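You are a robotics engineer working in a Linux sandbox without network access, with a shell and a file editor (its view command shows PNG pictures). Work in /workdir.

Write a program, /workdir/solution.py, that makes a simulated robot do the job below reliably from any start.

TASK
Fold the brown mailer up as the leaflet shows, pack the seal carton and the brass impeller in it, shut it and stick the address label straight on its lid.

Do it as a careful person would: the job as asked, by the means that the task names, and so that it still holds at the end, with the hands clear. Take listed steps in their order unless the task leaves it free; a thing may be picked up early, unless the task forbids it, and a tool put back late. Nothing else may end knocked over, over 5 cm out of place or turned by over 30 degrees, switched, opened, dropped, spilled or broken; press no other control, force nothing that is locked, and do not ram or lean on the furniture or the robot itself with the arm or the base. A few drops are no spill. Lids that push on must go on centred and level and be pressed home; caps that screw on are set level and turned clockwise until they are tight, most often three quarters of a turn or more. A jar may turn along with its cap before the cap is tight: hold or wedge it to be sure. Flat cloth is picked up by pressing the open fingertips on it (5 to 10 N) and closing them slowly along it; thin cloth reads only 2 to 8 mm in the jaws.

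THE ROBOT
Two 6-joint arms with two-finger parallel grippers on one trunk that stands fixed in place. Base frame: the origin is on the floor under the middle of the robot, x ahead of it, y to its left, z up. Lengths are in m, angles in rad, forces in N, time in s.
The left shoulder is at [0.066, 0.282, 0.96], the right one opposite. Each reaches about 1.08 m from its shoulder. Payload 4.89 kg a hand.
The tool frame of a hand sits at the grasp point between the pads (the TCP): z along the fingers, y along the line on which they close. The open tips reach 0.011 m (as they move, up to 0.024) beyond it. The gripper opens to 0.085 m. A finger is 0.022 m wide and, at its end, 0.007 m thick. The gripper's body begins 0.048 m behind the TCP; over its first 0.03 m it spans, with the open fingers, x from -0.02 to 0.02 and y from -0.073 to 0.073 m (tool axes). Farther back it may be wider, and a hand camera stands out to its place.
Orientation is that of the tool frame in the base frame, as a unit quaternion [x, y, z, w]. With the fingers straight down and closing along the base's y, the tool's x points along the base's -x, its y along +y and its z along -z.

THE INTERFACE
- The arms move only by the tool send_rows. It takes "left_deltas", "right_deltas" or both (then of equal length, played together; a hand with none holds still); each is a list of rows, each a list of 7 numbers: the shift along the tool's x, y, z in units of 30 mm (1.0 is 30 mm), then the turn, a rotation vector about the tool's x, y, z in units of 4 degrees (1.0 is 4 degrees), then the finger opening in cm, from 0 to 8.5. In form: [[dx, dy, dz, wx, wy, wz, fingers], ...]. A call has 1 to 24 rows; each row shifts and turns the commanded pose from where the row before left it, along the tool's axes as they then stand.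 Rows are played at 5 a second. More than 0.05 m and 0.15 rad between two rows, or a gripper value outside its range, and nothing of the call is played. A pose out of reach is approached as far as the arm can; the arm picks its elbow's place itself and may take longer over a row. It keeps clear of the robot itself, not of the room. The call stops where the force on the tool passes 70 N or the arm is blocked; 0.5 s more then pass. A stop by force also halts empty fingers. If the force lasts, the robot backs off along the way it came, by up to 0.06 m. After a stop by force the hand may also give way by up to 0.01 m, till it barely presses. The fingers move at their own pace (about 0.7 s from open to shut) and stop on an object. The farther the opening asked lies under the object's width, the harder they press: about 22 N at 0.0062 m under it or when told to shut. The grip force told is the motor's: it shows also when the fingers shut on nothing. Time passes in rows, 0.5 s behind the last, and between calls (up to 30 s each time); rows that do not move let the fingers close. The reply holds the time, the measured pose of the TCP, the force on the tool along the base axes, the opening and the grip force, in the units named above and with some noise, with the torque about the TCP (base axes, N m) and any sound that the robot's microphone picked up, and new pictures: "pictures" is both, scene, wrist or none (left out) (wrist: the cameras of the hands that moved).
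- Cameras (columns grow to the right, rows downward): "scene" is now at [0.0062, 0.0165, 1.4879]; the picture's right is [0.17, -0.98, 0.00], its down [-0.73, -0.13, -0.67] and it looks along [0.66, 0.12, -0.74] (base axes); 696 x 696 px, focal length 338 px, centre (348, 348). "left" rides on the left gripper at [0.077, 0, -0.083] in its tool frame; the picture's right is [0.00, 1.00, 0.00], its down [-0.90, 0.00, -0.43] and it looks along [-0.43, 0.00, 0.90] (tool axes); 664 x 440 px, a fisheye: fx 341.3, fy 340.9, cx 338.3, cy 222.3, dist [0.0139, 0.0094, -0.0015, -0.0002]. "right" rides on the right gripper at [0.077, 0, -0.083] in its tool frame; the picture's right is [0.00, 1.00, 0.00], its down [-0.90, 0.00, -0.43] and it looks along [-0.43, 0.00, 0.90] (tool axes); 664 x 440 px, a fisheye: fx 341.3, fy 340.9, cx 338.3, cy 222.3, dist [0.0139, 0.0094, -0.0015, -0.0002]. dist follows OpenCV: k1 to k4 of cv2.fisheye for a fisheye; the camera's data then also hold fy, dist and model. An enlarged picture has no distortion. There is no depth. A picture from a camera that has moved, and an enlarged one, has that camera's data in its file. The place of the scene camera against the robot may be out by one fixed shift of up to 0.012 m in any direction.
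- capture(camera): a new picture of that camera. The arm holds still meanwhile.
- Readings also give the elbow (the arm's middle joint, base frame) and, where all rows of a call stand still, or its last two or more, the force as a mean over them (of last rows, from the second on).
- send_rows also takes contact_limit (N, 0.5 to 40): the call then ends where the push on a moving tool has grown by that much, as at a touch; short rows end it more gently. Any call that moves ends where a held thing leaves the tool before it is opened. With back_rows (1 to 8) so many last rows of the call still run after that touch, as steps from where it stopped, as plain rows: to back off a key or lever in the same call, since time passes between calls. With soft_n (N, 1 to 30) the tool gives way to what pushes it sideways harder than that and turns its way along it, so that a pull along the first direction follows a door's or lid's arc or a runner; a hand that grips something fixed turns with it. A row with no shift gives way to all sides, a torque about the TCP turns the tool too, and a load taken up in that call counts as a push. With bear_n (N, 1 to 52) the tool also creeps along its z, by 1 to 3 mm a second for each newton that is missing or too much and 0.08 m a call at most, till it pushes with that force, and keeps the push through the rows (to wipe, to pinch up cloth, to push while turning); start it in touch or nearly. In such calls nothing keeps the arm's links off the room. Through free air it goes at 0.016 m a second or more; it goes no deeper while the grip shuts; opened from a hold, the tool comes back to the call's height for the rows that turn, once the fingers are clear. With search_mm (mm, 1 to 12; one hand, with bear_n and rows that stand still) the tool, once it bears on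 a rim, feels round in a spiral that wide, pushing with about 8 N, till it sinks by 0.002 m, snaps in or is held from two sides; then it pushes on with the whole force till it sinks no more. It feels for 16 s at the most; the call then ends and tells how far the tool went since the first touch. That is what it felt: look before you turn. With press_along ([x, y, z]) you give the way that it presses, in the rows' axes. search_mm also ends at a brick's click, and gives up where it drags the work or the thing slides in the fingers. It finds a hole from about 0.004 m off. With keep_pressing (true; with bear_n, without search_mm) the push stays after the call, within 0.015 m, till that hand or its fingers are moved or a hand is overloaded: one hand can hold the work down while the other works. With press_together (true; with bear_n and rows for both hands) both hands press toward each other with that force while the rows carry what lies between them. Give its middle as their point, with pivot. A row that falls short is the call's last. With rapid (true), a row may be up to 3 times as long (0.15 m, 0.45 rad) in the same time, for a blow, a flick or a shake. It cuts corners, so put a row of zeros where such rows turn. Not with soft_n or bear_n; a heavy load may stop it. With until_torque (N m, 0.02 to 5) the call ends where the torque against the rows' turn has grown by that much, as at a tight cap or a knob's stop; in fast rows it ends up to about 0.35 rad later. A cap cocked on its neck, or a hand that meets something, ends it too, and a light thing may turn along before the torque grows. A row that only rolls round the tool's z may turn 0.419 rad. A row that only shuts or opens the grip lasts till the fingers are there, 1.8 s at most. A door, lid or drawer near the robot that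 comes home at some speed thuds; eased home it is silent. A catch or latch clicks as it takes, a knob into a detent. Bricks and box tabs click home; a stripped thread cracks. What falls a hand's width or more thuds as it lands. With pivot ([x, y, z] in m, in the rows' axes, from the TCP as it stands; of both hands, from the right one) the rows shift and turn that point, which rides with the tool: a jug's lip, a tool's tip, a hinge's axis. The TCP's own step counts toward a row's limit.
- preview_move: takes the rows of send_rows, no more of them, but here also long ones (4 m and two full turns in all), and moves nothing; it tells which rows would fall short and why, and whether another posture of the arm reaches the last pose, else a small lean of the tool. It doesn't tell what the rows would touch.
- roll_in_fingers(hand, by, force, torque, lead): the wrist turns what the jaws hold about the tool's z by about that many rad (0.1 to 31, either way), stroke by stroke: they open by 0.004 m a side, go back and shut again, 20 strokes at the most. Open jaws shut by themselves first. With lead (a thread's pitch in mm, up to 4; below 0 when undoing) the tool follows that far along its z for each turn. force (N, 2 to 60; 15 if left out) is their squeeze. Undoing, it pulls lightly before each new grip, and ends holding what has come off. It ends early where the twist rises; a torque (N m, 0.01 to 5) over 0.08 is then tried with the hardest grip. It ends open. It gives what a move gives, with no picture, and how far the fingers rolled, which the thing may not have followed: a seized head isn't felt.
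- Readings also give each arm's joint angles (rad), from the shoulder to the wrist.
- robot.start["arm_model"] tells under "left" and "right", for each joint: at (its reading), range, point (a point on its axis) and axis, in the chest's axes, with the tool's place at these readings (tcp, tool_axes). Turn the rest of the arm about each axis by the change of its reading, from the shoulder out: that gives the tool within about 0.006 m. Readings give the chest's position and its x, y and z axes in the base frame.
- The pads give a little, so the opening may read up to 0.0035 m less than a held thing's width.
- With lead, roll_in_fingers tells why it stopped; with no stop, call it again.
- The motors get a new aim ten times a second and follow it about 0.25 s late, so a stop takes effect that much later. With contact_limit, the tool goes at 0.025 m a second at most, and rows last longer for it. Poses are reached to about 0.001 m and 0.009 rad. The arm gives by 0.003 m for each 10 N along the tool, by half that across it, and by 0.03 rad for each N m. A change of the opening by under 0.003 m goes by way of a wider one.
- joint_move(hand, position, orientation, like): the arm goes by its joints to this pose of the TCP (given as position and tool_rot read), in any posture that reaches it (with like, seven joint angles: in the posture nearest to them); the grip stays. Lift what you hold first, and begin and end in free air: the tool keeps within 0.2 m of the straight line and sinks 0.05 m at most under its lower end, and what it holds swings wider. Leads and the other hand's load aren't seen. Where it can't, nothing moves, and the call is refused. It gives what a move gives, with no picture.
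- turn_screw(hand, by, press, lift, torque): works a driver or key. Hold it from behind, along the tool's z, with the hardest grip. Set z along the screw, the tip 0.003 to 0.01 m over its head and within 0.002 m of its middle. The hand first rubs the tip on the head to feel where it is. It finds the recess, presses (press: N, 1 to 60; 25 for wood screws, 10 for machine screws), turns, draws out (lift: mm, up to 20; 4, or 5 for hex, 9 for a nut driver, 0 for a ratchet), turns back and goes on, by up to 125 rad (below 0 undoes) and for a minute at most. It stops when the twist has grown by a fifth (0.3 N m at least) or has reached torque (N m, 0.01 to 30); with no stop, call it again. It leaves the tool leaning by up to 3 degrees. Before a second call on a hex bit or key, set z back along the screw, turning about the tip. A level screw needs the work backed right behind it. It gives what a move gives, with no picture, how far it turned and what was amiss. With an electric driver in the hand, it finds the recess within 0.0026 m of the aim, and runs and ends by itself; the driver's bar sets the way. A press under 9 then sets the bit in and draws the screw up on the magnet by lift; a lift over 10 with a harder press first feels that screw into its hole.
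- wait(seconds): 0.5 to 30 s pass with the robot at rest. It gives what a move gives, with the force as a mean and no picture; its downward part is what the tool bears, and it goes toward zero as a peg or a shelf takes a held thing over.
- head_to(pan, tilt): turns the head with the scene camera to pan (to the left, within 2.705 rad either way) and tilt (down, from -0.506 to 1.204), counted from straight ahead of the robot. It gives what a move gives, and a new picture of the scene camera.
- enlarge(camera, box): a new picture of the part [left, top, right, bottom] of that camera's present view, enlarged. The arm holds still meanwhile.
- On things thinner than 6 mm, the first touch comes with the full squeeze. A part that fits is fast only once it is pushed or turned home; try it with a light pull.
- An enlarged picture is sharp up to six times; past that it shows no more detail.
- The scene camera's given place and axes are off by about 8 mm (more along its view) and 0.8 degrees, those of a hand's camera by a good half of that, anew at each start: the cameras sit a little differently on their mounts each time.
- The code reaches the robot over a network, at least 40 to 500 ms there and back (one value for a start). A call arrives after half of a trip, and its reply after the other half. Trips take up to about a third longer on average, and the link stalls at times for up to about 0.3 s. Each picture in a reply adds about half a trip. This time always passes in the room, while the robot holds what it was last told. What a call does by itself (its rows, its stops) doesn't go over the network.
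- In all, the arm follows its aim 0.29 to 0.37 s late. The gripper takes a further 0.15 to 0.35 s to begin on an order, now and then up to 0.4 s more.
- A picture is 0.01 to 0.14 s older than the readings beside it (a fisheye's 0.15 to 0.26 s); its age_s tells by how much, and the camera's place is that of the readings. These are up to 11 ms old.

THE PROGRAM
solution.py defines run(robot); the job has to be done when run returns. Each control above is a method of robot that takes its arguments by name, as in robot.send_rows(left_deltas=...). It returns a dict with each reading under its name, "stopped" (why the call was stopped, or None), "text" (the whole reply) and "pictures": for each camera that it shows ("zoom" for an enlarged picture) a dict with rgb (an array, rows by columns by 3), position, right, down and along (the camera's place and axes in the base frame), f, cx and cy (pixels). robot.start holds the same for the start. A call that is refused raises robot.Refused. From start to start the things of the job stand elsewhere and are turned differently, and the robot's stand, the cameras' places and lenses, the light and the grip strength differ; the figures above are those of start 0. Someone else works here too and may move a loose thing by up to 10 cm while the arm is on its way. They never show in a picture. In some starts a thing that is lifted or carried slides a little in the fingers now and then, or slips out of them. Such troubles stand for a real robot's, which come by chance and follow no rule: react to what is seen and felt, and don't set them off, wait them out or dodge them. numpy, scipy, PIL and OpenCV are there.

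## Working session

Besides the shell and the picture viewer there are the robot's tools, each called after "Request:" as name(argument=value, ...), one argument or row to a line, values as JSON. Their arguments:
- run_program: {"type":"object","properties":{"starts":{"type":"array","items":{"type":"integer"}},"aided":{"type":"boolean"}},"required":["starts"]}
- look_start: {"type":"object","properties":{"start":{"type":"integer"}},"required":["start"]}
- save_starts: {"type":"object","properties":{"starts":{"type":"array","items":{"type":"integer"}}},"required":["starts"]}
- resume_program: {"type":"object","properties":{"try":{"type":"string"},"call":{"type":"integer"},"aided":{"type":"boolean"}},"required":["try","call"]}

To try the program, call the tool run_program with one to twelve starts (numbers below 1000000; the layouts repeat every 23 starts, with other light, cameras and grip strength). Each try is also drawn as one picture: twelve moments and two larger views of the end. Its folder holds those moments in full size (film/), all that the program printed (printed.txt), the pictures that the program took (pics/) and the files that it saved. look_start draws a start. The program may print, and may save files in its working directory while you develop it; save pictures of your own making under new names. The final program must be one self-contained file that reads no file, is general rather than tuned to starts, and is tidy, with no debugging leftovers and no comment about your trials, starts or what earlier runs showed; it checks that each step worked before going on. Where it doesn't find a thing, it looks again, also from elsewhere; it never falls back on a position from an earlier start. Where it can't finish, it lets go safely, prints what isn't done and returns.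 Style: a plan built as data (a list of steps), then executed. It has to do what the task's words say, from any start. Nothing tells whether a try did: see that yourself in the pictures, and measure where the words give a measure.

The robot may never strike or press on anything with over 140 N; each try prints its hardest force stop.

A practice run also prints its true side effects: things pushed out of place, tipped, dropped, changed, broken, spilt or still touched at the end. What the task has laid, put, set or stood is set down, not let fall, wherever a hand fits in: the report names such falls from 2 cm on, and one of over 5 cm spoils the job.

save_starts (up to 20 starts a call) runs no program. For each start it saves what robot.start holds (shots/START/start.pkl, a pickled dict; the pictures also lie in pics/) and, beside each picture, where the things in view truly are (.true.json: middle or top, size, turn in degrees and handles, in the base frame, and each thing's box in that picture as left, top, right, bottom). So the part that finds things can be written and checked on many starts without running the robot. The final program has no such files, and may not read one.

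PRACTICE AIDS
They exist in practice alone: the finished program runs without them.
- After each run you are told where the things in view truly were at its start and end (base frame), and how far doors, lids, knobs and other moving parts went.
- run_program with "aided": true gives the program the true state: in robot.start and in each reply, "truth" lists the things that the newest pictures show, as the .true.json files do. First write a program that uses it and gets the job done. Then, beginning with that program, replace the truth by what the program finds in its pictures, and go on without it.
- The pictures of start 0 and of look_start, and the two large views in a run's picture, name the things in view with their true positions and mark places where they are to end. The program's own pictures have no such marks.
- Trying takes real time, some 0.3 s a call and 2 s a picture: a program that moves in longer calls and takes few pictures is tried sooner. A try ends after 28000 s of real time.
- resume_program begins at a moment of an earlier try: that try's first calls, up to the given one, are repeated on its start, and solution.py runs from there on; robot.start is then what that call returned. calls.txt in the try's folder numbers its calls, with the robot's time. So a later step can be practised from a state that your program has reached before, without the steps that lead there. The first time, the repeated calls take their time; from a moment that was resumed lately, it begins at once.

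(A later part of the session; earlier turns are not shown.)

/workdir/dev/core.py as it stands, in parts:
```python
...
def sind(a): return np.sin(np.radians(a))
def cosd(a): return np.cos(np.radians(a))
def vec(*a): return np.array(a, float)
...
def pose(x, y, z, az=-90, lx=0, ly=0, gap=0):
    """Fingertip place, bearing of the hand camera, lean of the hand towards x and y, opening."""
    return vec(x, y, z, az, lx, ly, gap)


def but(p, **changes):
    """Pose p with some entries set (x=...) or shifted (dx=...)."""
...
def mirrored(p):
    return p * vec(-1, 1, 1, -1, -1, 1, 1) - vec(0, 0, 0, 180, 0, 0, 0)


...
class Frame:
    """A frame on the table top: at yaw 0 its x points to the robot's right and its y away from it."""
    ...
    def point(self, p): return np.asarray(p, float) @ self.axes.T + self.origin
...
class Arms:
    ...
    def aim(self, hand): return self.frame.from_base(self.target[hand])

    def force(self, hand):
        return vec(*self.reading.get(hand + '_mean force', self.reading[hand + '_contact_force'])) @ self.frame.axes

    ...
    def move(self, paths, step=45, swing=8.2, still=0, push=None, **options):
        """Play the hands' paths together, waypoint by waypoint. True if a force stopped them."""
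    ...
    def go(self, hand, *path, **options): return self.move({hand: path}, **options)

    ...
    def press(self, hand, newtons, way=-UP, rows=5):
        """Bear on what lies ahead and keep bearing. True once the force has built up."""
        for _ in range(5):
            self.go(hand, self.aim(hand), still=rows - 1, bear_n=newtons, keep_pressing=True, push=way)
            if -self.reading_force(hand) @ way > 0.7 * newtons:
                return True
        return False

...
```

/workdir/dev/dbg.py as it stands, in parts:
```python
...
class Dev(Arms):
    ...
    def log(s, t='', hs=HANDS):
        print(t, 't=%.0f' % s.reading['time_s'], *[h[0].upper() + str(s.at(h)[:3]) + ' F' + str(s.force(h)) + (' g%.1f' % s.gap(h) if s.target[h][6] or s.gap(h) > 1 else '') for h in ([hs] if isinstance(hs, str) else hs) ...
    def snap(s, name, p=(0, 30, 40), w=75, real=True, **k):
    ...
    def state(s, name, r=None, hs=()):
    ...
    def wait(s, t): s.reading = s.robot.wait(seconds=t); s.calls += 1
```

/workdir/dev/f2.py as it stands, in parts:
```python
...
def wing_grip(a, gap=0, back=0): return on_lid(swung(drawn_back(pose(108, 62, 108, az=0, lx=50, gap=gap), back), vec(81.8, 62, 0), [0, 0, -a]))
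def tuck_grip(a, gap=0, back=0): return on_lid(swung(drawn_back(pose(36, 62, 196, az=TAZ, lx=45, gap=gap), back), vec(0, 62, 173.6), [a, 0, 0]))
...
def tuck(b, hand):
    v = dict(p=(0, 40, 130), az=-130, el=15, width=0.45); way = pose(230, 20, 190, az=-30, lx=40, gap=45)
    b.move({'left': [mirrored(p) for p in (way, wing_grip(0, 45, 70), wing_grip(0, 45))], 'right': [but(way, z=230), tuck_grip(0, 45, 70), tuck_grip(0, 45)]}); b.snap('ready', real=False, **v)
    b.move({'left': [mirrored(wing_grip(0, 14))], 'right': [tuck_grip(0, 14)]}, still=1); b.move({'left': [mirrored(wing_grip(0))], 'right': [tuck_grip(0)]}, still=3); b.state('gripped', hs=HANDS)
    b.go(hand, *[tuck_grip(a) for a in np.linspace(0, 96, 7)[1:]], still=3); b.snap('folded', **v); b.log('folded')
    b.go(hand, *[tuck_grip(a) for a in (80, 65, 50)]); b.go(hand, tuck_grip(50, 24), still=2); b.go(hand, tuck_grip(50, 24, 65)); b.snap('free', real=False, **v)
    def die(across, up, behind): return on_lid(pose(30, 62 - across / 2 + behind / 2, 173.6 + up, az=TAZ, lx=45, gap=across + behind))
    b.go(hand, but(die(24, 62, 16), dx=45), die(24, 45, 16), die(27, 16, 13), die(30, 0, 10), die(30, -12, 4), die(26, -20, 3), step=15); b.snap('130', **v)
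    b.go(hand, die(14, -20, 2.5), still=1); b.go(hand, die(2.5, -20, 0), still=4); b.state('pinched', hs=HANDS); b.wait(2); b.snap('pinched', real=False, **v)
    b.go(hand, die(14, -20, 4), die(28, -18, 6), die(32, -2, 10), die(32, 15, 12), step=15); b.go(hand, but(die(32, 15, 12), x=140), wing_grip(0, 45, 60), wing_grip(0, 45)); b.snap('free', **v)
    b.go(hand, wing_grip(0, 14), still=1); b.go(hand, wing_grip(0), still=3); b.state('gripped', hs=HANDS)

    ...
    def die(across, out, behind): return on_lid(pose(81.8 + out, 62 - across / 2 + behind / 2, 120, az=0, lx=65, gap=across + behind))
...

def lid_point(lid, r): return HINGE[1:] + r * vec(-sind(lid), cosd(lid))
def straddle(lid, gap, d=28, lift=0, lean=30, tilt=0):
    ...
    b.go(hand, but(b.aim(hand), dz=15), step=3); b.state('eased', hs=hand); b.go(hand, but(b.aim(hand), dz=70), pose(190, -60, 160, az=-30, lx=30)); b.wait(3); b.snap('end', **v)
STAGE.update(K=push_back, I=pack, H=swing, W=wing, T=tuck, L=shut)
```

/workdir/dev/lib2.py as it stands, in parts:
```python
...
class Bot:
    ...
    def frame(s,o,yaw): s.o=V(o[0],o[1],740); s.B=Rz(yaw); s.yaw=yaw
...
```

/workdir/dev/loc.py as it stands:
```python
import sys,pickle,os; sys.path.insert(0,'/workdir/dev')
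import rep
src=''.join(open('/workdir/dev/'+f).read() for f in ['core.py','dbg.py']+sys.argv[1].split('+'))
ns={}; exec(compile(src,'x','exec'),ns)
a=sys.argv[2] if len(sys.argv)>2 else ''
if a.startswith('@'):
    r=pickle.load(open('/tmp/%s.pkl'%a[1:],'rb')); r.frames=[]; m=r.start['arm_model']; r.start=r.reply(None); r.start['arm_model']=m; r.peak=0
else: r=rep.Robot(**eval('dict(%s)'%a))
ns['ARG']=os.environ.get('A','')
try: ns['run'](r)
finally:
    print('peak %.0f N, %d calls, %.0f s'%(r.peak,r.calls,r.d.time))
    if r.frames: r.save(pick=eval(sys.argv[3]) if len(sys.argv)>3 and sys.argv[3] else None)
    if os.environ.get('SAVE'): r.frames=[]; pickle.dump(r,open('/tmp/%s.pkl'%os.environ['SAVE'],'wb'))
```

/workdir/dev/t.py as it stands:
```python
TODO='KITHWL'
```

View /tmp/a.png

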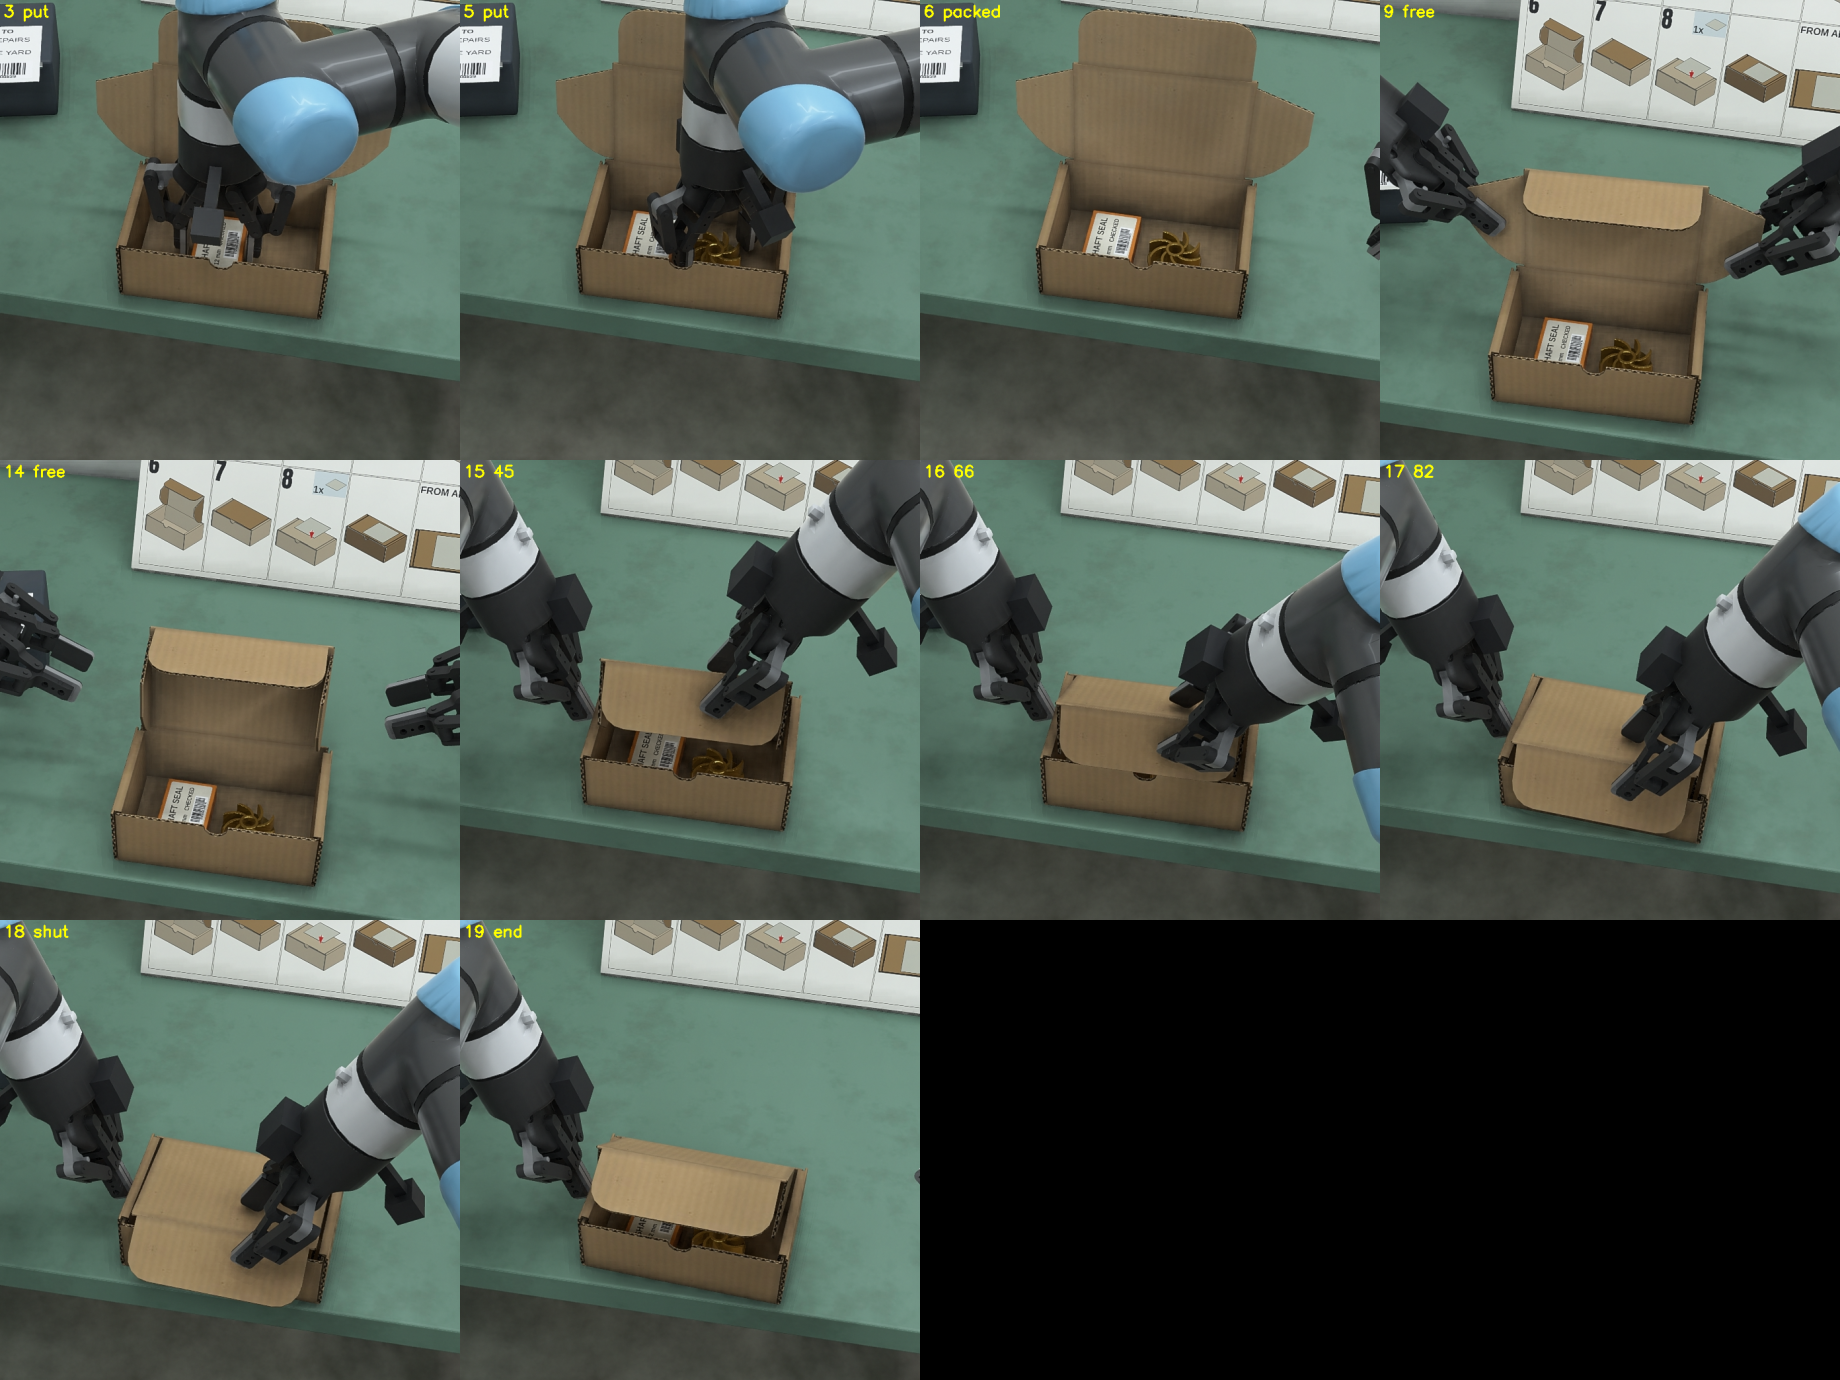

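```bash
cd /workdir/dev; sed -n '158,163p' ../runs/029_start0/calls.txt; python3 - <<'EOF'
s=open('f2.py').read()
a=s.index('def lid_point'); b_=s.index('STAGE.update')
s=s[:a]+'''def lid_point(lid, r): return vec(np.interp(lid, [0, 25], [62, 57]), 64.4) + r * vec(-sind(lid), cosd(lid))
def behind(lid, gap, d, lift=0, lean=0, tilt=0):
    "the rear fingertip on the lid, d from its fold"
    y, z = lid_point(lid, 109.6 - d) + 1.5 * vec(cosd(lid), sind(lid))
    return pose(20, y - gap / 2 * cosd(tilt), z - gap / 2 * sind(tilt) + lift + 11 * sind(lean), az=0, lx=lean, ly=-tilt, gap=gap)
def straddle(lid, fold, d=34, lean=0):
    half = 90 - fold / 2
    return behind(lid, 2 * (d * sind(half) + 1.5 * cosd(half)), d, lean=lean, tilt=lid - half)

def shut(b, hand):
    v = dict(p=(0, 0, 100), az=-100, el=10, width=0.45); t = pose(98, 0, 70, az=0, lx=22)
    b.move({'left': [mirrored(p) for p in (pose(170, 0, 140, az=0, lx=35), but(t, z=100), but(t, z=76))], 'right': [pose(170, 40, 190, az=0, lx=45, gap=52), pose(110, 60, 220, az=0, lx=45, gap=52)]}); b.press('left', 15); b.state('top', hs='left')
    b.go(hand, behind(-12, 52, 12, lift=45, lean=40, tilt=-22), behind(-12, 52, 12, lean=40, tilt=-22)); b.snap('ready', real=False, **v)
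    b.go(hand, behind(5, 52, 13, lean=36, tilt=-22), behind(20, 52, 24, lean=25, tilt=-18), straddle(34, 98, lean=12), straddle(44, 108), straddle(52, 113), step=15, still=1); b.snap('52', **v); b.log('52')
    b.go(hand, straddle(60, 113), straddle(67, 112), step=8); b.snap('67', **v); b.log('67')
    b.go(hand, behind(69, 54, 28, tilt=25), behind(73, 60, 16, tilt=10), step=8); b.state('73', hs=hand)
    b.go(hand, behind(82, 60, 14), step=8); b.snap('82', **v)
    for a in (87, 90, 92, 94):
        b.go(hand, behind(a, 60, 14), step=4, still=2); b.state(str(a), hs=hand)
        if b.force(hand)[2] > 12: break
    b.snap('shut', **v); b.wait(3)
    b.go(hand, but(b.aim(hand), dz=15), step=3); b.state('eased', hs=hand); b.go(hand, but(b.aim(hand), dz=70), pose(190, -60, 160, az=-30, lx=30)); b.wait(3); b.snap('end', **v)
'''+s[b_:]
open('f2.py','w').write(s)
EOF
V=1 A=L SAVE=s6 python3 loc.py f1.py+f2.py+t.py @s5; echo "TODO='L'" > t.py; cd ..; cat dev/core.py dev/dbg.py dev/f1.py dev/f2.py dev/t.py > solution.py
```

```text
158 312.4 s enlarge
159 314.3 s send_rows
160 316.1 s send_rows
161 318.8 s send_rows
162 318.9 s enlarge
163 321.1 s send_rows
  c0 t291 #1 start @[ 2. 55.  1.] -1/0 BW=83 FW=86 LBE=89 LFE=90 LIW=89 LLW=101 LOW=89 LWT=89 RBE=89 RFE=90 RIW=89 RLW=102 ROW=89 RWT=89 TF=95 | 
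  c3 t297 top @[-0. -0.  1.] -0/0 BW=83 FW=86 LLW=101 RLW=102 TF=95 L[-98.1  -0.   64.2] F[ 0.6 -0.2 16.4] | padL>LIW:3 padL>LOW:1 padL>LWT
  c4 t298 #2 ready @[-0. -0.  1.] -0/0 BW=83 FW=86 LLW=101 RLW=102 TF=95 | padL>LIW:3 padL>LOW:1 padL>LWT padR>TF:4 padR>lid:2
  c5 t302 #3 52 @[ 0. -0.  1.] -0/0 FW=83 LLW=101 Lid=51 RLW=101 TF=115 | padL>LIW:3 padL>LOW:1 padL>LWT padR>TF padR>lid
52 t=302 L[-98.4  -0.   64. ] F[-1.2 -0.1 16. ] R[ 19.6 -20.1 105.6] F[ 0.2 -1.   3.2] g40.8 
  c6 t303 #4 67 @[ 0. -0.  1.] -0/0 FW=83 LLW=101 Lid=66 RLW=101 TF=114 | padL>LIW:3 padL>LOW:1 padL>LWT padR>TF padR>lid
67 t=303 L[-98.5   0.   64. ] F[-1.2  0.1 15.4] R[ 19.6 -28.5  84.2] F[ 0.1 -1.3  3. ] g41.4 
  c7 t305 73 @[ 2. -5.  1.] -1/0 FW=77 LLW=101 Lid=72 RLW=101 TF=107 R[ 19.6 -60.2  86.1] F[-0.3  1.5  1.7] g60.6 | padL>LIW:3 padL>LOW:1 padL>LWT padR>TF padR>lid
  c8 t306 #5 82 @[ 2. -5.  1.] -1/0 FW=78 LLW=101 Lid=80 RLW=101 TF=107 | padL>LOW:1 padL>LWT padR>lid
  c9 t308 87 @[ 2. -5.  1.] -1/0 FW=80 LLW=100 Lid=83 RLW=101 TF=107 R[ 19.6 -68.8  74.7] F[ 0.1 -0.3 10.4] g61.2 | padL>LOW:1 padL>LWT padR>lid
  c10 t309 90 @[ 2. -5.  1.] -1/0 FW=81 LLW=100 Lid=84 RLW=101 TF=110 R[ 19.6 -69.3  73.3] F[ 0.  -2.4 22.2] g62.2 | padL>LOW:1 padL>LWT padR>lid
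  c10 t309 #6 shut @[ 3. -5.  1.] -1/0 FW=81 LLW=100 Lid=84 RLW=101 TF=111 | 
  c12 t314 eased @[ 3. -4.  1.] -1/0 FW=82 LLW=100 Lid=80 RLW=101 TF=107 R[ 19.6 -69.   80.7] F[-0.2  0.8  1.3] g60.3 | padL>LOW:1 padL>LWT padR>lid
  c14 t319 #7 end @[ 3. -4.  1.] -1/0 FW=83 LLW=100 Lid=50 RLW=101 TF=107 | padL>LOW:1 padL>LWT padR>TF:1 padR>lid
peak 37 N, 132 calls, 319 s
```

```bash
cd /workdir/dev; sed -i 's/behind(69, 54, 28, tilt=25), behind(73, 60, 16, tilt=10)/behind(69, 56, 34, tilt=22), behind(73, 70, 34, tilt=10)/; s/behind(82, 60, 14)/behind(82, 70, 34)/; s/behind(a, 60, 14)/behind(a, 70, 34)/; s/for a in (87, 90, 92, 94)/for a in (87, 90, 92, 94, 96, 98)/' f2.py; cd ..; cat dev/core.py dev/dbg.py dev/f1.py dev/f2.py dev/t.py > solution.py
```

```text
(no output)
```

Request:
resume_program(
  try="029_start0",
  call=161,
  aided=true,
)

```text
start 0: the program ran to its end; ended at 356 s after 24 calls; force stops 0; side effects: ml box left side is still touched; ml box left roll is still touched; picture: runs/030_start0/film.png
truly, at the start (base frame, m): brown mailer middle [0.724, 0.101, 0.741], turned -103.0 degrees; seal carton middle [0.834, -0.19, 0.749], turned -50.0 degrees; brown mailer inside top [0.728, 0.1, 0.743], turned -103.0 degrees; brass impeller middle [0.728, -0.191, 0.749], turned 21.0 degrees; address label middle [0.857, 0.378, 0.815], turned -76.0 degrees; brown mailer left front ear middle [0.666, 0.233, 0.741], turned to -0.0 degrees (shut 90.0, open 0.0); brown mailer left inner wall middle [0.769, 0.29, 0.741], turned to 0.0 degrees (shut 90.0, open 0.0); brown mailer left wall top middle [0.761, 0.257, 0.741], turned to 0.0 degrees (shut 90.0, open 0.0); brown mailer left outer wall middle [0.753, 0.223, 0.741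], turned to -0.0 degrees (shut 90.0, open 0.0); brown mailer front wall middle [0.639, 0.122, 0.741], turned to 0.0 degrees (shut 90.0, open 0.0); label feeder middle [0.891, 0.387, 0.777], turned -76.0 degrees; brown mailer left back ear middle [0.835, 0.193, 0.741], turned to 0.0 degrees (shut 90.0, open 0.0); brown mailer right inner wall middle [0.679, -0.088, 0.741], turned to 0.0 degrees (shut 90.0, open 0.0); brown mailer right wall top middle [0.687, -0.054, 0.741], turned to 0.0 degrees (shut 90.0, open 0.0); brown mailer right front ear middle [0.613, 0.009, 0.741], turned to -0.0 degrees (shut 90.0, open 0.0); brown mailer right outer wall middle [0.695, -0.02, 0.741], turned to -0.0 degrees (shut 90.0, open 0.0)
truly, at the end (base frame, m): brown mailer middle [0.682, 0.095, 0.741], turned -90.0 degrees; seal carton middle [0.681, 0.131, 0.752], turned -1.0 degrees; brown mailer inside top [0.686, 0.095, 0.743], turned -90.0 degrees; address label middle [0.857, 0.378, 0.815], turned -76.0 degrees; brown mailer left wall top middle [0.682, 0.186, 0.804], turned to 92.9 degrees (shut 90.0, open 0.0); brown mailer left lid wing middle [0.677, 0.177, 0.808], turned to 92.1 degrees (shut 90.0, open 0.0); brown mailer left outer wall middle [0.682, 0.189, 0.773], turned to 89.6 degrees (shut 90.0, open 0.0); brown mailer left inner wall middle [0.682, 0.182, 0.773], turned to 86.4 degrees (shut 90.0, open 0.0); brown mailer lid middle [0.688, 0.095, 0.829], turned to 62.4 degrees (shut 90.0, open 0.0); brown mailer tuck flap middle [0.633, 0.095, 0.826], turned to 105.0 degrees (shut 90.0, open 0.0); brown mailer back wall middle [0.738, 0.096, 0.773], turned to 91.2 degrees (shut 90.0, open 0.0); brown mailer front wall middle [0.625, 0.095, 0.773], turned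 to 89.3 degrees (shut 90.0, open 0.0); brown mailer right wall top middle [0.682, 0.005, 0.805], turned to 88.5 degrees (shut 90.0, open 0.0); brown mailer right lid wing middle [0.677, 0.014, 0.808], turned to 92.0 degrees (shut 90.0, open 0.0); brown mailer right front ear middle [0.65, 0.005, 0.772], turned to 89.5 degrees (shut 90.0, open 0.0); brown mailer right outer wall middle [0.682, 0.002, 0.773], turned to 89.6 degrees (shut 90.0, open 0.0)
truly, parts that move: brown mailer left front ear turns from 90 (shut) to 0 (open) degrees: -0 at the start, -0 to -0 on the way, -0 at the end; brown mailer left inner wall turns from 90 (shut) to 0 (open) degrees: 0 at the start, 0 to 86.4 on the way, 86.4 at the end; brown mailer left wall top turns from 90 (shut) to 0 (open) degrees: 0 at the start, 0 to 93 on the way, 92.9 at the end; brown mailer left outer wall turns from 90 (shut) to 0 (open) degrees: -0 at the start, -0 to 89.7 on the way, 89.6 at the end; brown mailer front wall turns from 90 (shut) to 0 (open) degrees: 0 at the start, 0 to 89.9 on the way, 89.3 at the end; brown mailer left back ear turns from 90 (shut) to 0 (open) degrees: 0 at the start, 0 to 0 on the way, 0 at the end; brown mailer right inner wall turns from 90 (shut) to 0 (open) degrees: 0 at the start, 0 to 90.8 on the way, 90.8 at the end; brown mailer right wall top turns from 90 (shut) to 0 (open) degrees: 0 at the start, 0 to 89 on the way, 88.5 at the end
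  c1 t320 #1 start @[-6. 60.  1.] 0/0 LIW=86 LLW=92 LOW=90 LWT=93 RBE=90 RIW=90 RLW=92 ROW=90 RWT=89 TF=99
  c3 t324 top @[0. 0. 1.] 0/0 BW=85 LIW=86 LLW=92 RLW=92 TF=99 L[-97.8   1.1  63.5] F[-0.3 -2.8  9.5]
  c6 t330 #2 52 @[ 1. -0.  1.] 0/0 LIW=86 LLW=92 Lid=48 RLW=92 TF=118
52 t=330 L[-98.1   1.7  63. ] F[-0.6 -1.6 14.6] R[ 20.  -17.8 106.7] F[-0.6  2.4  1.4] g39.2 
  c8 t333 #3 67 @[ 1. -0.  1.] 0/0 LIW=86 LLW=92 Lid=64 RLW=92 TF=110
67 t=333 L[-98.2   1.7  63. ] F[-0.5 -1.4 14.1] R[ 19.1 -29.7  84.3] F[ 1.7 -1.3  2.4] g44.0 
  c9 t334 73 @[ 1. -0.  1.] 0/0 LIW=86 LLW=92 Lid=70 RLW=92 TF=104 R[ 19.  -50.3  81.9] F[-0.4  1.8  2.6] g71.4
  c11 t336 #4 82 @[ 1. -0.  1.] 0/0 LIW=86 LLW=92 Lid=81 RLW=92 TF=99
  c12 t337 87 @[ 1. -0.  1.] 0/0 LIW=86 LLW=92 Lid=86 RLW=92 TF=99 R[ 20.2 -53.2  69.9] F[ 0.3 -0.6  2.2] g70.9
  c13 t339 90 @[ 1. -0.  1.] 0/0 LIW=86 LLW=92 Lid=89 RLW=92 TF=99 R[ 20.1 -53.3  65.5] F[-0.2  0.2  2. ] g70.9
  c14 t340 92 @[ 1. -0.  1.] 0/0 LIW=86 LLW=92 Lid=91 RLW=92 TF=99 R[ 20.3 -53.7  62.6] F[-0.2  1.   2.1] g71.2
  c15 t341 94 @[ 1. -0.  1.] 0/0 LIW=86 LLW=92 Lid=92 RLW=92 TF=99 R[ 20.4 -53.5  61.7] F[0.4 0.1 4.6] g71.2
  c16 t343 96 @[ 1. -0.  1.] 0/0 LIW=86 LLW=92 Lid=92 RLW=92 TF=99 R[ 20.2 -52.6  60.8] F[0.9 1.  7.6] g72.2
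  c17 t344 98 @[ 1. -0.  1.] 0/0 LIW=86 LLW=92 Lid=92 RLW=92 TF=99 R[ 20.3 -51.5  59.8] F[0.6 2.1 9.4] g73.1
  c18 t344 #5 shut @[ 1. -0.  1.] 0/0 LIW=86 LLW=92 Lid=92 RLW=92 TF=99
  c20 t350 eased @[ 1. -0.  1.] 0/0 LIW=86 LLW=92 Lid=86 RLW=92 TF=99 R[ 20.3 -53.8  69.6] F[0.7 0.5 1.1] g70.9
  c23 t355 #6 end @[ 1. -0.  1.] 0/0 LIW=86 LLW=92 Lid=62 RLW=92 TF=105
```

```bash
cd /workdir/dev; python3 - <<'EOF'
s=open('f2.py').read()
a=s.index("    def die(across, up, behind)"); b_=s.index("    b.go(hand, wing_grip(0, 14), still=1)")
s=s[:a]+"    b.go(hand, but(tuck_grip(50, 45, 65), x=150), wing_grip(0, 45, 60), wing_grip(0, 45)); b.snap('free', **v)\n"+s[b_:]
s=s.replace("np.linspace(0, 96, 7)[1:]], still=3)","np.linspace(0, 102, 7)[1:]], still=12)").replace("(80, 65, 50)]); b.go(hand, tuck_grip(50, 24), still=2); b.go(hand, tuck_grip(50, 24, 65)); b.snap('free', real=False, **v)","(86, 70, 54)]); b.go(hand, tuck_grip(54, 24), still=2); b.go(hand, tuck_grip(54, 24, 65))")
a=s.index("    b.go(hand, behind(-12, 52, 12, lift=45"); b_=s.index("    b.go(hand, straddle(60, 113)")
s=s[:a]+'''    import os; E = vec(*eval(os.environ.get('E', '0,0,0')), 0, 0, 0, 0); b.frame = Frame(*b.frame.point(E[:3])[:2], b.frame.yaw)
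    def ahead(lid, fold, d, gap, lift=0, lean=0, tilt=0):
        y, z = lid_point(lid, 109.6) + d * vec(-sind(lid + fold), cosd(lid + fold)) + 1.5 * vec(cosd(lid + fold), sind(lid + fold))
        return pose(20, y + gap / 2 * cosd(tilt), z + gap / 2 * sind(tilt) + lift + 11 * sind(lean), az=0, lx=lean, ly=-tilt, gap=gap)
    b.go(hand, ahead(-5, 55, 42, 58, lift=22, lean=42, tilt=-15), ahead(-5, 55, 42, 58, lift=3, lean=42, tilt=-15)); b.snap('ready', real=False, **v)
    b.go(hand, ahead(0, 72, 42, 58, lean=40, tilt=-18), ahead(5, 88, 42, 58, lean=36, tilt=-20), step=10); b.snap('5', **v)
    b.go(hand, ahead(20, 96, 40, 56, lean=25, tilt=-18), straddle(34, 100, 36, lean=12), straddle(44, 104), straddle(52, 108), step=15, still=1); b.snap('52', **v); b.log('52')
'''+s[b_:]
s=s.replace("straddle(60, 113), straddle(67, 112)","straddle(60, 110), straddle(67, 108)").replace("pose(110, 60, 220, az=0, lx=45, gap=52)","pose(110, 60, 235, az=0, lx=45, gap=58)").replace("for a in (87, 90, 92, 94, 96, 98)","for a in (90, 94, 97)")
open('f2.py','w').write(s)
EOF
V=1 A=THW SAVE=s5 python3 loc.py f1.py+f2.py+t.py @s4 | cut -c1-150; V=1 A=L SAVE=s6 python3 loc.py f1.py+f2.py+t.py @s5;  for E in 0,5,0 0,-5,0; do E=$E A=L python3 loc.py f1.py+f2.py+t.py @s5 | grep '#' | cut -c1-100; done
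```

```text
  c0 t235 #1 start @[ 1. 58.  1.] -1/0 BW=83 FW=88 LBE=89 LFE=90 LIW=89 LOW=89 LWT=89 RBE=89 RFE=90 RIW=89 ROW=89 RWT=89 | 
  c1 t238 #2 ready @[ 0. -0.  1.] -0/0 BW=83 | 
  c3 t241 gripped @[-0. -1.  1.] 0/0 BW=84 L[-107.1   65.7  107. ] F[-0.9  0.1  0.2] g2.8 R[ 35.2  73.4 194.6] F[1.  0.3 0.2] g2.8 | knuckleL>LLW:1 kn
  ARM LOW right 0.767
  ARM LOW right 0.746
  c5 t249 #3 folded @[-0. -1.  1.] -0/0 BW=84 TF=102 | knuckleL>LLW:2 knuckleR>TF:2 linkL>LLW:2 linkR>TF:2 padL>LLW padR>TF
folded t=249 L[-107.    65.7  107. ] F[-0.8 -0.5  0.2] g2.8 R[ 35.2  49.6 170.6] F[1.4 1.5 5.1] g2.8 
  c9 t256 #4 free @[-0. -1.  1.] -0/0 BW=84 TF=54 | knuckleL>LLW:2 knuckleR>TF:2 linkL>LLW:2 linkR>TF:2 padL>LLW padR>TF
  c11 t259 gripped @[-1. -1.  1.] -0/0 BW=84 TF=54 L[-107.    65.7  107.1] F[0.3 0.1 0.4] g2.8 R[107.3  65.1 107.2] F[0.7 0.2 0.5] g2.8 | knuckleL>LLW
  c12 t262 #5 swung @[-1. -1.  1.] -0/0 BW=84 FW=87 RLW=105 TF=54 | knuckleL>LLW:2 knuckleR>RLW:2 linkL>LLW:2 linkR>RLW:2 padL>LLW padR>RLW
swung t=262 L[-107.1   65.6  107. ] F[-0.6 -0.6  0.3] g2.8 R[ 74.6  39.7 109.1] F[2.6 1.1 2.8] g2.8 
  c14 t269 #6 swung @[ 0. -2.  1.] 0/0 BW=84 FW=87 LLW=105 RLW=55 TF=54 | knuckleL>LLW:2 knuckleR>RLW:2 linkL>LLW:2 linkR>RLW:2 padL>LLW padR>RLW
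swung t=269 L[-75.3  39.7 108.9] F[-6.8  0.5  3. ] g2.9 R[ 96.6  43.6 108.8] F[ 5.2 -0.2 -0.9] g2.9 
  c17 t274 #7 free @[ 0. -3.  1.] 0/0 BW=84 FW=87 LLW=54 RLW=55 TF=54 | knuckleL>LLW:2 knuckleR>RLW:2 linkL>LLW:2 linkR>RLW:2 padL>LLW padR>RLW
  c18 t277 #8 ready @[ 0. -3.  1.] 0/0 BW=84 FW=87 LLW=54 RLW=55 TF=54 | 
  c19 t279 #9 130 @[-0. -2.  1.] 0/0 BW=83 FW=86 LLW=142 RLW=141 TF=54 | knuckleL>LLW:2 knuckleL>lid:2 knuckleR>RLW:3 knuckleR>lid:2 linkL>LLW:4 linkL
  c21 t282 #10 pinched @[ 0. -4.  1.] 0/0 BW=83 FW=86 LLW=168 RLW=169 TF=54 | knuckleL>LLW:2 knuckleL>lid:2 knuckleR>RLW:2 knuckleR>lid:2 linkL>LLW:3 
  c21 t282 pinched @[ 0. -4.  1.] 0/0 BW=83 FW=86 LLW=168 RLW=169 TF=54 L[-51.   63.1 119.4] F[-1.2 -0.1 -0.1] g10.3 R[ 50.9  63.8 119.4] F[ 1.4 -0.5 
  c22 t284 #11 free @[ 0. -2.  1.] 0/0 BW=83 FW=86 LLW=101 RLW=102 TF=54 | knuckleL>LLW:1 knuckleL>lid:1 knuckleR>RLW:1 knuckleR>lid:1 linkL>LLW:2 lin
peak 10 N, 117 calls, 285 s
  c0 t285 #1 start @[ 2. 55.  1.] -1/0 BW=83 FW=86 LBE=89 LFE=90 LIW=89 LLW=101 LOW=89 LWT=89 RBE=89 RFE=90 RIW=89 RLW=102 ROW=89 RWT=89 TF=54 | 
  c3 t290 top @[-0. -0.  1.] -0/0 BW=83 FW=86 LLW=101 RLW=101 TF=54 L[-98.1  -0.   64.2] F[ 0.5  0.1 16.3] | padL>LIW:3 padL>LOW:1 padL>LWT
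  c4 t292 #2 ready @[-0.  0.  1.] 0/0 BW=83 FW=86 LLW=101 RLW=101 TF=54 | padL>LIW:3 padL>LOW:1 padL>LWT padR>TF
  c5 t294 #3 5 @[ 0. -0.  1.] -0/0 BW=83 FW=86 LLW=101 Lid=6 RLW=101 TF=54 | padL>LIW:3 padL>LOW:1 padL>LWT padR>TF padR>lid
peak 73 N, 123 calls, 294 s
  c0 t285 #1 start @[ 2. 55.  1.] -1/0 BW=83 FW=86 LBE=89 LFE=90 LIW=89 LLW=101 LOW=89 LWT=89 RBE=89
  c4 t292 #2 ready @[-0. -5.  1.] 0/0 BW=83 FW=86 LLW=101 RLW=101 TF=60
  c5 t294 #3 5 @[-0. -5.  1.] -0/0 BW=85 FW=86 LLW=101 Lid=6 RLW=101 TF=92
  c6 t297 #4 52 @[ 0. -5.  1.] 0/0 FW=83 LLW=101 Lid=48 RLW=101 TF=115
  c7 t298 #5 67 @[ 0. -5.  1.] 0/0 FW=83 LLW=101 Lid=64 RLW=101 TF=115
  c9 t301 #6 82 @[ 0. -5.  1.] 0/0 FW=83 LLW=101 Lid=64 RLW=101 TF=46
  c10 t303 #7 shut @[ 0. -5.  1.] 0/0 BW=84 FW=83 LLW=101 Lid=76 RLW=101 TF=36
  c14 t313 #8 end @[67.  4.  5.] 12/4 BW=83 FW=100 LLW=101 Lid=100 RLW=101 TF=-14
  c0 t285 #1 start @[ 2. 55.  1.] -1/0 BW=83 FW=86 LBE=89 LFE=90 LIW=89 LLW=101 LOW=89 LWT=89 RBE=89
  c4 t292 #2 ready @[-0.  5.  1.] 0/0 BW=83 FW=86 LLW=101 RLW=101 TF=54
  c5 t294 #3 5 @[0. 5. 1.] -0/0 BW=82 FW=86 LLW=101 Lid=9 RLW=101 TF=54Traceback (most recent call last):
  File "/workdir/dev/loc.py", line 10, in <module>
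    try: ns['run'](r)
         ~~~~~~~~~^^^
  File "x", line 356, in run
  File "x", line 438, in shut
  File "x", line 174, in go
  File "x", line 140, in move
  File "x", line 206, in send
Failed: blocked
Traceback (most recent call last):
  File "/workdir/dev/loc.py", line 10, in <module>
    try: ns['run'](r)
         ~~~~~~~~~^^^
  File "x", line 356, in run
  File "x", line 438, in shut
  File "x", line 174, in go
  File "x", line 140, in move
  File "x", line 206, in send
Failed: blocked
```

```bash
cd /workdir/dev; python3 - <<'EOF'
s=open('f2.py').read()
a=s.index("    def ahead(lid, fold"); b_=s.index("    b.go(hand, behind(69")
s=s[:a]+'''    b.go(hand, behind(-12, 85, 12, lift=50, lean=40, tilt=-10), behind(-12, 85, 12, lean=40, tilt=-10)); b.snap('ready', real=False, **v)
    b.go(hand, behind(5, 85, 14, lean=35, tilt=-14), behind(25, 85, 26, lean=20, tilt=-18), behind(44, 85, 42, lean=5, tilt=-20), step=18); b.snap('44', **v)
    b.go(hand, *[straddle(l, f, d) for l, f, d in ((45, 56, 43), (45, 64, 43), (45, 73, 43), (45, 82, 42), (46, 91, 41), (48, 100, 39), (52, 108, 37))], step=15, still=1); b.snap('52', **v); b.log('52')
    b.go(hand, straddle(60, 110, 35), straddle(67, 108), step=8); b.snap('67', **v); b.log('67')
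'''+s[b_:]
s=s.replace("pose(110, 60, 235, az=0, lx=45, gap=58)","pose(110, 45, 235, az=0, lx=45, gap=85)")
open('f2.py','w').write(s)
EOF
V=1 A=L SAVE=s6 python3 loc.py f1.py+f2.py+t.py @s5; cp /tmp/a.png /tmp/b.png; for E in 0,5,0 0,-5,0; do E=$E A=L python3 loc.py f1.py+f2.py+t.py @s5 2>&1| grep '#' | cut -c1-100; done
```

```text
  c0 t285 #1 start @[ 2. 55.  1.] -1/0 BW=83 FW=86 LBE=89 LFE=90 LIW=89 LLW=101 LOW=89 LWT=89 RBE=89 RFE=90 RIW=89 RLW=102 ROW=89 RWT=89 TF=54 | 
  c3 t290 top @[-0. -0.  1.] -0/0 BW=83 FW=86 LLW=101 RLW=101 TF=54 L[-98.1  -0.   64.2] F[ 0.5  0.1 16.3] | padL>LIW:3 padL>LOW:1 padL>LWT
  c4 t292 #2 ready @[-0. -0.  1.] 0/0 BW=83 FW=86 LLW=101 RLW=101 TF=54 | padL>LIW:3 padL>LOW:1 padL>LWT padR>TF:3 padR>lid:2 palmR>TF:3
  c5 t294 #3 44 @[-0. -0.  1.] -0/0 FW=83 LLW=101 Lid=38 RLW=101 TF=51 | padL>LIW:3 padL>LOW:1 padL>LWT padR>TF padR>lid palmR>TF:2
  c6 t296 #4 52 @[ 0. -2.  1.] -1/0 FW=83 LLW=101 Lid=40 RLW=101 TF=107 | padL>LIW:3 padL>LOW:1 padL>LWT padR>TF padR>lid
52 t=296 L[-98.2  -0.5  63.9] F[-0.3 -2.1 15.5] R[ 19.7 -18.  105.3] F[0.2 9.5 7.8] g60.4 
  c7 t298 #5 67 @[ 0. -2.  1.] -1/0 FW=83 LLW=101 Lid=64 RLW=101 TF=114 | padL>LIW:3 padL>LOW:1 padL>LWT padR>TF padR>lid
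67 t=298 L[-98.3  -0.5  63.9] F[-0.4 -2.4 15.4] R[ 19.7 -28.8  84.2] F[-0.1  1.5  1.5] g44.8 
  c8 t299 73 @[ 0. -2.  1.] -1/0 FW=83 LLW=101 Lid=62 RLW=101 TF=61 R[ 19.5 -47.2  84.8] F[-0.5  3.8 11.9] g83.3 | padL>LIW:3 padL>LOW:1 padL>LWT padR>TF padR>lid
  c9 t300 #6 82 @[ 0. -2.  1.] -1/0 FW=83 LLW=101 Lid=68 RLW=101 TF=42 | padL>LIW:3 padL>LOW:1 padL>LWT padR>TF padR>lid
  c10 t302 90 @[-1.  7.  1.] 2/0 BW=82 FW=83 LLW=100 Lid=97 RLW=101 TF=-5 R[ 21.4 -55.2  66.2] F[  7.8 -13.1   3.6] g73.3 | padL>LIW:3 padL>LOW:1 padL>LWT padR>TF padR>lid
  c11 t304 94 @[-1.  7.  1.] 2/0 BW=82 FW=83 LLW=100 Lid=98 RLW=101 TF=-7 R[ 21.2 -55.1  63.6] F[  6.9 -12.3  12.2] g73.3 | padL>LIW:3 padL>LOW:1 padL>LWT padR>TF padR>lid
  c11 t304 #7 shut @[-1.  7.  1.] 2/0 BW=82 FW=83 LLW=100 Lid=98 RLW=101 TF=-7 | 
  c13 t308 eased @[-1.  7.  1.] 2/0 BW=82 FW=83 LLW=100 Lid=91 RLW=101 R[ 20.7 -54.1  74.6] F[ 4.5 -7.5  3.1] g73.2 | padL>LIW:3 padL>LOW:1 padL>LWT padR>TF padR>lid
  c15 t314 #8 end @[59. 89.  1.] -17/0 LLW=97 LWT=86 Lid=94 RLW=101 RWT=86 TF=-5 | padL>LIW:3 padL>LOW:1 padL>LWT padR>TF padR>lid
peak 29 N, 130 calls, 314 s
  c0 t285 #1 start @[ 2. 55.  1.] -1/0 BW=83 FW=86 LBE=89 LFE=90 LIW=89 LLW=101 LOW=89 LWT=89 RBE=89
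  c4 t292 #2 ready @[-0. -5.  1.] 0/0 BW=83 FW=86 LLW=101 RLW=101 TF=54
  c5 t294 #3 44 @[-0. -5.  1.] -0/0 FW=83 LLW=101 Lid=33 RLW=101 TF=52
  c6 t296 #4 52 @[ 0. -6.  1.] -1/0 FW=83 LLW=101 Lid=36 RLW=101 TF=103
  c7 t298 #5 67 @[ 0. -7.  1.] -1/0 FW=83 LLW=101 Lid=52 RLW=101 TF=103
  c9 t300 #6 82 @[ 0. -7.  1.] -1/0 FW=83 LLW=101 Lid=62 RLW=101 TF=49
  c10 t302 #7 shut @[ 0. -7.  1.] -1/0 BW=86 FW=83 LLW=101 Lid=70 RLW=101 TF=43
  c14 t312 #8 end @[ 0. 12.  1.] 8/0 LLW=101 LWT=86 Lid=95 RLW=101 RWT=86 TF=-5
  c0 t285 #1 start @[ 2. 55.  1.] -1/0 BW=83 FW=86 LBE=89 LFE=90 LIW=89 LLW=101 LOW=89 LWT=89 RBE=89
  c4 t292 #2 ready @[-0.  5.  1.] -0/0 BW=83 FW=86 LLW=101 RLW=101 TF=54
  c5 t294 #3 44 @[-0.  5.  1.] -0/0 FW=83 LLW=101 Lid=45 RLW=101 TF=53
  c6 t296 #4 52 @[0. 5. 1.] -0/0 FW=83 LLW=101 Lid=58 RLW=101 TF=97
  c7 t298 #5 67 @[0. 5. 1.] -0/0 FW=83 LLW=101 Lid=71 RLW=101 TF=97
  c9 t300 #6 82 @[0. 6. 1.] 0/0 BW=82 FW=83 LLW=101 Lid=89 RLW=101 TF=8
  c11 t304 #7 shut @[0. 7. 1.] 1/0 BW=82 FW=83 LLW=100 Lid=98 RLW=101 TF=-4
  c15 t314 #8 end @[28. 45.  2.] 10/0 LLW=101 LWT=86 Lid=94 RBE=170 RLW=109 ROW=87 TF=-5
```

```bash
cd /workdir/dev; python3 - <<'EOF'
s=open('f2.py').read()
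a=s.index("    b.go(hand, behind(-12, 85, 12, lift=50"); b_=s.index("    b.snap('shut'")
s=s[:a]+'''    b.go(hand, behind(-12, 80, 10, lift=50, lean=40, tilt=-10), behind(-12, 80, 10, lean=40, tilt=-10)); b.snap('ready', real=False, **v)
    b.go(hand, behind(5, 80, 10, lean=35, tilt=-14), behind(25, 80, 12, lean=20, tilt=-18), behind(45, 80, 16, tilt=-20), step=18); b.snap('44', **v)
    b.go(hand, behind(45, 72, 26, tilt=-24), *[straddle(l, f, d) for l, f, d in ((45, 56, 38), (45, 70, 39), (45, 82, 39), (46, 93, 39), (48, 104, 38))], behind(52, 40, 36, tilt=19), step=15, still=1); b.snap('52', **v); b.log('52')
    b.go(hand, behind(60, 40, 36, tilt=26), behind(66, 40, 35, tilt=26), step=8); b.snap('66', **v); b.log('66')
    b.go(hand, behind(72, 40, 33, tilt=17), behind(78, 40, 32, tilt=7), behind(85, 40, 32, tilt=-6), step=8); b.snap('85', **v)
    for a in (90, 94, 97):
        b.go(hand, behind(a, 40, 32, tilt=-16), step=4, still=2); b.state(str(a), hs=hand)
        if b.force(hand)[2] > 12: break
'''+s[b_:]
s=s.replace("pose(110, 45, 235, az=0, lx=45, gap=85)","pose(110, 45, 235, az=0, lx=45, gap=80)").replace("PARK","PARK").replace("b.go(hand, but(b.aim(hand), dz=70), pose(190, -60, 160, az=-30, lx=30)); b.wait(3)","b.move({'right': [but(b.aim(hand), dz=70), pose(190, -60, 160, az=-30, lx=30)], 'left': [but(b.aim('left'), dz=30), mirrored(pose(190, -60, 160, az=-30, lx=30))]}); b.wait(3)")
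s=s.replace("import os; E = vec(*eval(os.environ.get('E', '0,0,0')), 0, 0, 0, 0)","import os; E = vec(*eval(os.environ.get('E', '0,0,0')))")
open('f2.py','w').write(s)
EOF
V=1 A=L SAVE=s6 python3 loc.py f1.py+f2.py+t.py @s5; cp /tmp/a.png /tmp/b.png; for E in 0,5,0 0,-5,0; do E=$E A=L python3 loc.py f1.py+f2.py+t.py @s5 2>&1| grep '#' | cut -c1-100; done
```

```text
  c0 t285 #1 start @[ 2. 55.  1.] -1/0 BW=83 FW=86 LBE=89 LFE=90 LIW=89 LLW=101 LOW=89 LWT=89 RBE=89 RFE=90 RIW=89 RLW=102 ROW=89 RWT=89 TF=54 | 
  c3 t290 top @[-0. -0.  1.] -0/0 BW=83 FW=86 LLW=101 RLW=101 TF=54 L[-98.1  -0.   64.2] F[ 0.5  0.1 16.3] | padL>LIW:3 padL>LOW:1 padL>LWT
  c4 t292 #2 ready @[-0. -0.  1.] 0/0 BW=83 FW=86 LLW=101 RLW=101 TF=54 | padL>LIW:3 padL>LOW:1 padL>LWT padR>TF:3 padR>lid:3
  c5 t294 #3 44 @[ 0. -0.  1.] -0/0 FW=83 LLW=101 Lid=43 RLW=101 TF=54 | padL>LIW:3 padL>LOW:1 padL>LWT padR>TF:1 padR>lid
  c6 t297 #4 52 @[0. 0. 1.] 0/0 FW=83 LLW=101 Lid=58 RLW=101 TF=114 | padL>LIW:3 padL>LOW:1 padL>LWT padR>TF padR>lid
52 t=297 L[-98.4   0.   64. ] F[-1.2  0.1 15.5] R[ 19.5 -20.5 104.3] F[-0.1 -3.8  3.4] g41.0 
  c7 t298 #5 66 @[0. 0. 1.] 0/0 FW=83 LLW=101 Lid=66 RLW=101 TF=106 | padL>LIW:3 padL>LOW:1 padL>LWT padR>TF padR>lid
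66 t=298 L[-98.5   0.   63.9] F[-1.3 -0.  15.3] R[ 19.6 -29.4  87.4] F[-0.3 -1.8  2.8] g42.1 
  c8 t300 #6 85 @[0. 0. 1.] 0/0 FW=83 LLW=101 Lid=85 RLW=101 TF=92 | padL>LIW:3 padL>LOW:1 padL>LWT padR>TF padR>lid
  c9 t302 90 @[0. 0. 1.] 0/0 FW=83 LLW=101 Lid=91 RLW=101 TF=88 R[ 19.7 -41.   71. ] F[0.  1.2 1.8] g40.3 | padL>LIW:3 padL>LOW:1 padL>LWT padR>lid
  c10 t303 94 @[0. 0. 1.] 0/0 FW=83 LLW=100 Lid=93 RLW=101 TF=86 R[ 19.7 -40.8  68.8] F[ 0.2 -0.3 13.3] g39.9 | padL>LIW:3 padL>LOW:1 padL>LWT padR>lid
  c10 t303 #7 shut @[0. 0. 1.] 0/0 FW=83 LLW=100 Lid=93 RLW=101 TF=86 | 
  c12 t308 eased @[0. 0. 1.] 0/0 FW=83 LLW=100 Lid=93 RLW=101 TF=86 R[ 19.7 -41.3  78.8] F[-0.2  0.1  0.2] g40.0 | padL>LIW:3 padL>LOW:1 padL>LWT padR>lid
  c14 t313 #8 end @[0. 0. 1.] 0/0 FW=83 LLW=100 Lid=93 RLW=101 TF=86 | padL>LIW:3 padL>LOW:1 padL>LWT
peak 16 N, 129 calls, 313 s
  c0 t285 #1 start @[ 2. 55.  1.] -1/0 BW=83 FW=86 LBE=89 LFE=90 LIW=89 LLW=101 LOW=89 LWT=89 RBE=89
  c4 t292 #2 ready @[-0. -5.  1.] 0/0 BW=83 FW=86 LLW=101 RLW=101 TF=54
  c5 t294 #3 44 @[ 0. -5.  1.] -0/0 FW=83 LLW=101 Lid=41 RLW=101 TF=54
  c6 t297 #4 52 @[ 0. -5.  1.] 0/0 BW=86 FW=83 LLW=101 Lid=58 RLW=101 TF=115
  c7 t298 #5 66 @[ 0. -5.  1.] 0/0 BW=86 FW=83 LLW=101 Lid=69 RLW=101 TF=109
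  c8 t300 #6 85 @[ 0. -5.  1.] 0/0 FW=83 LLW=101 Lid=85 RLW=101 TF=91
  c10 t303 #7 shut @[ 0. -5.  1.] 0/0 FW=83 LLW=100 Lid=94 RLW=101 TF=85
  c14 t313 #8 end @[ 0. -5.  1.] 0/0 FW=83 LLW=100 Lid=94 RLW=101 TF=85
  c0 t285 #1 start @[ 2. 55.  1.] -1/0 BW=83 FW=86 LBE=89 LFE=90 LIW=89 LLW=101 LOW=89 LWT=89 RBE=89
  c4 t292 #2 ready @[-0.  5.  1.] -0/0 BW=83 FW=86 LLW=101 RLW=101 TF=54
  c5 t294 #3 44 @[0. 5. 1.] -0/0 FW=83 LLW=101 Lid=46 RLW=101 TF=54
  c6 t297 #4 52 @[0. 5. 1.] 0/0 FW=83 LLW=101 Lid=60 RLW=101 TF=104
  c7 t298 #5 66 @[0. 5. 1.] 0/0 FW=83 LLW=101 Lid=71 RLW=101 TF=95
  c8 t300 #6 85 @[0. 5. 1.] 0/0 FW=83 LLW=101 Lid=85 RLW=101 TF=92
  c11 t305 #7 shut @[0. 5. 1.] 0/0 FW=83 LLW=100 Lid=93 RLW=101 TF=86
  c15 t315 #8 end @[0. 5. 1.] 0/0 FW=83 LLW=100 Lid=93 RLW=101 TF=86
```

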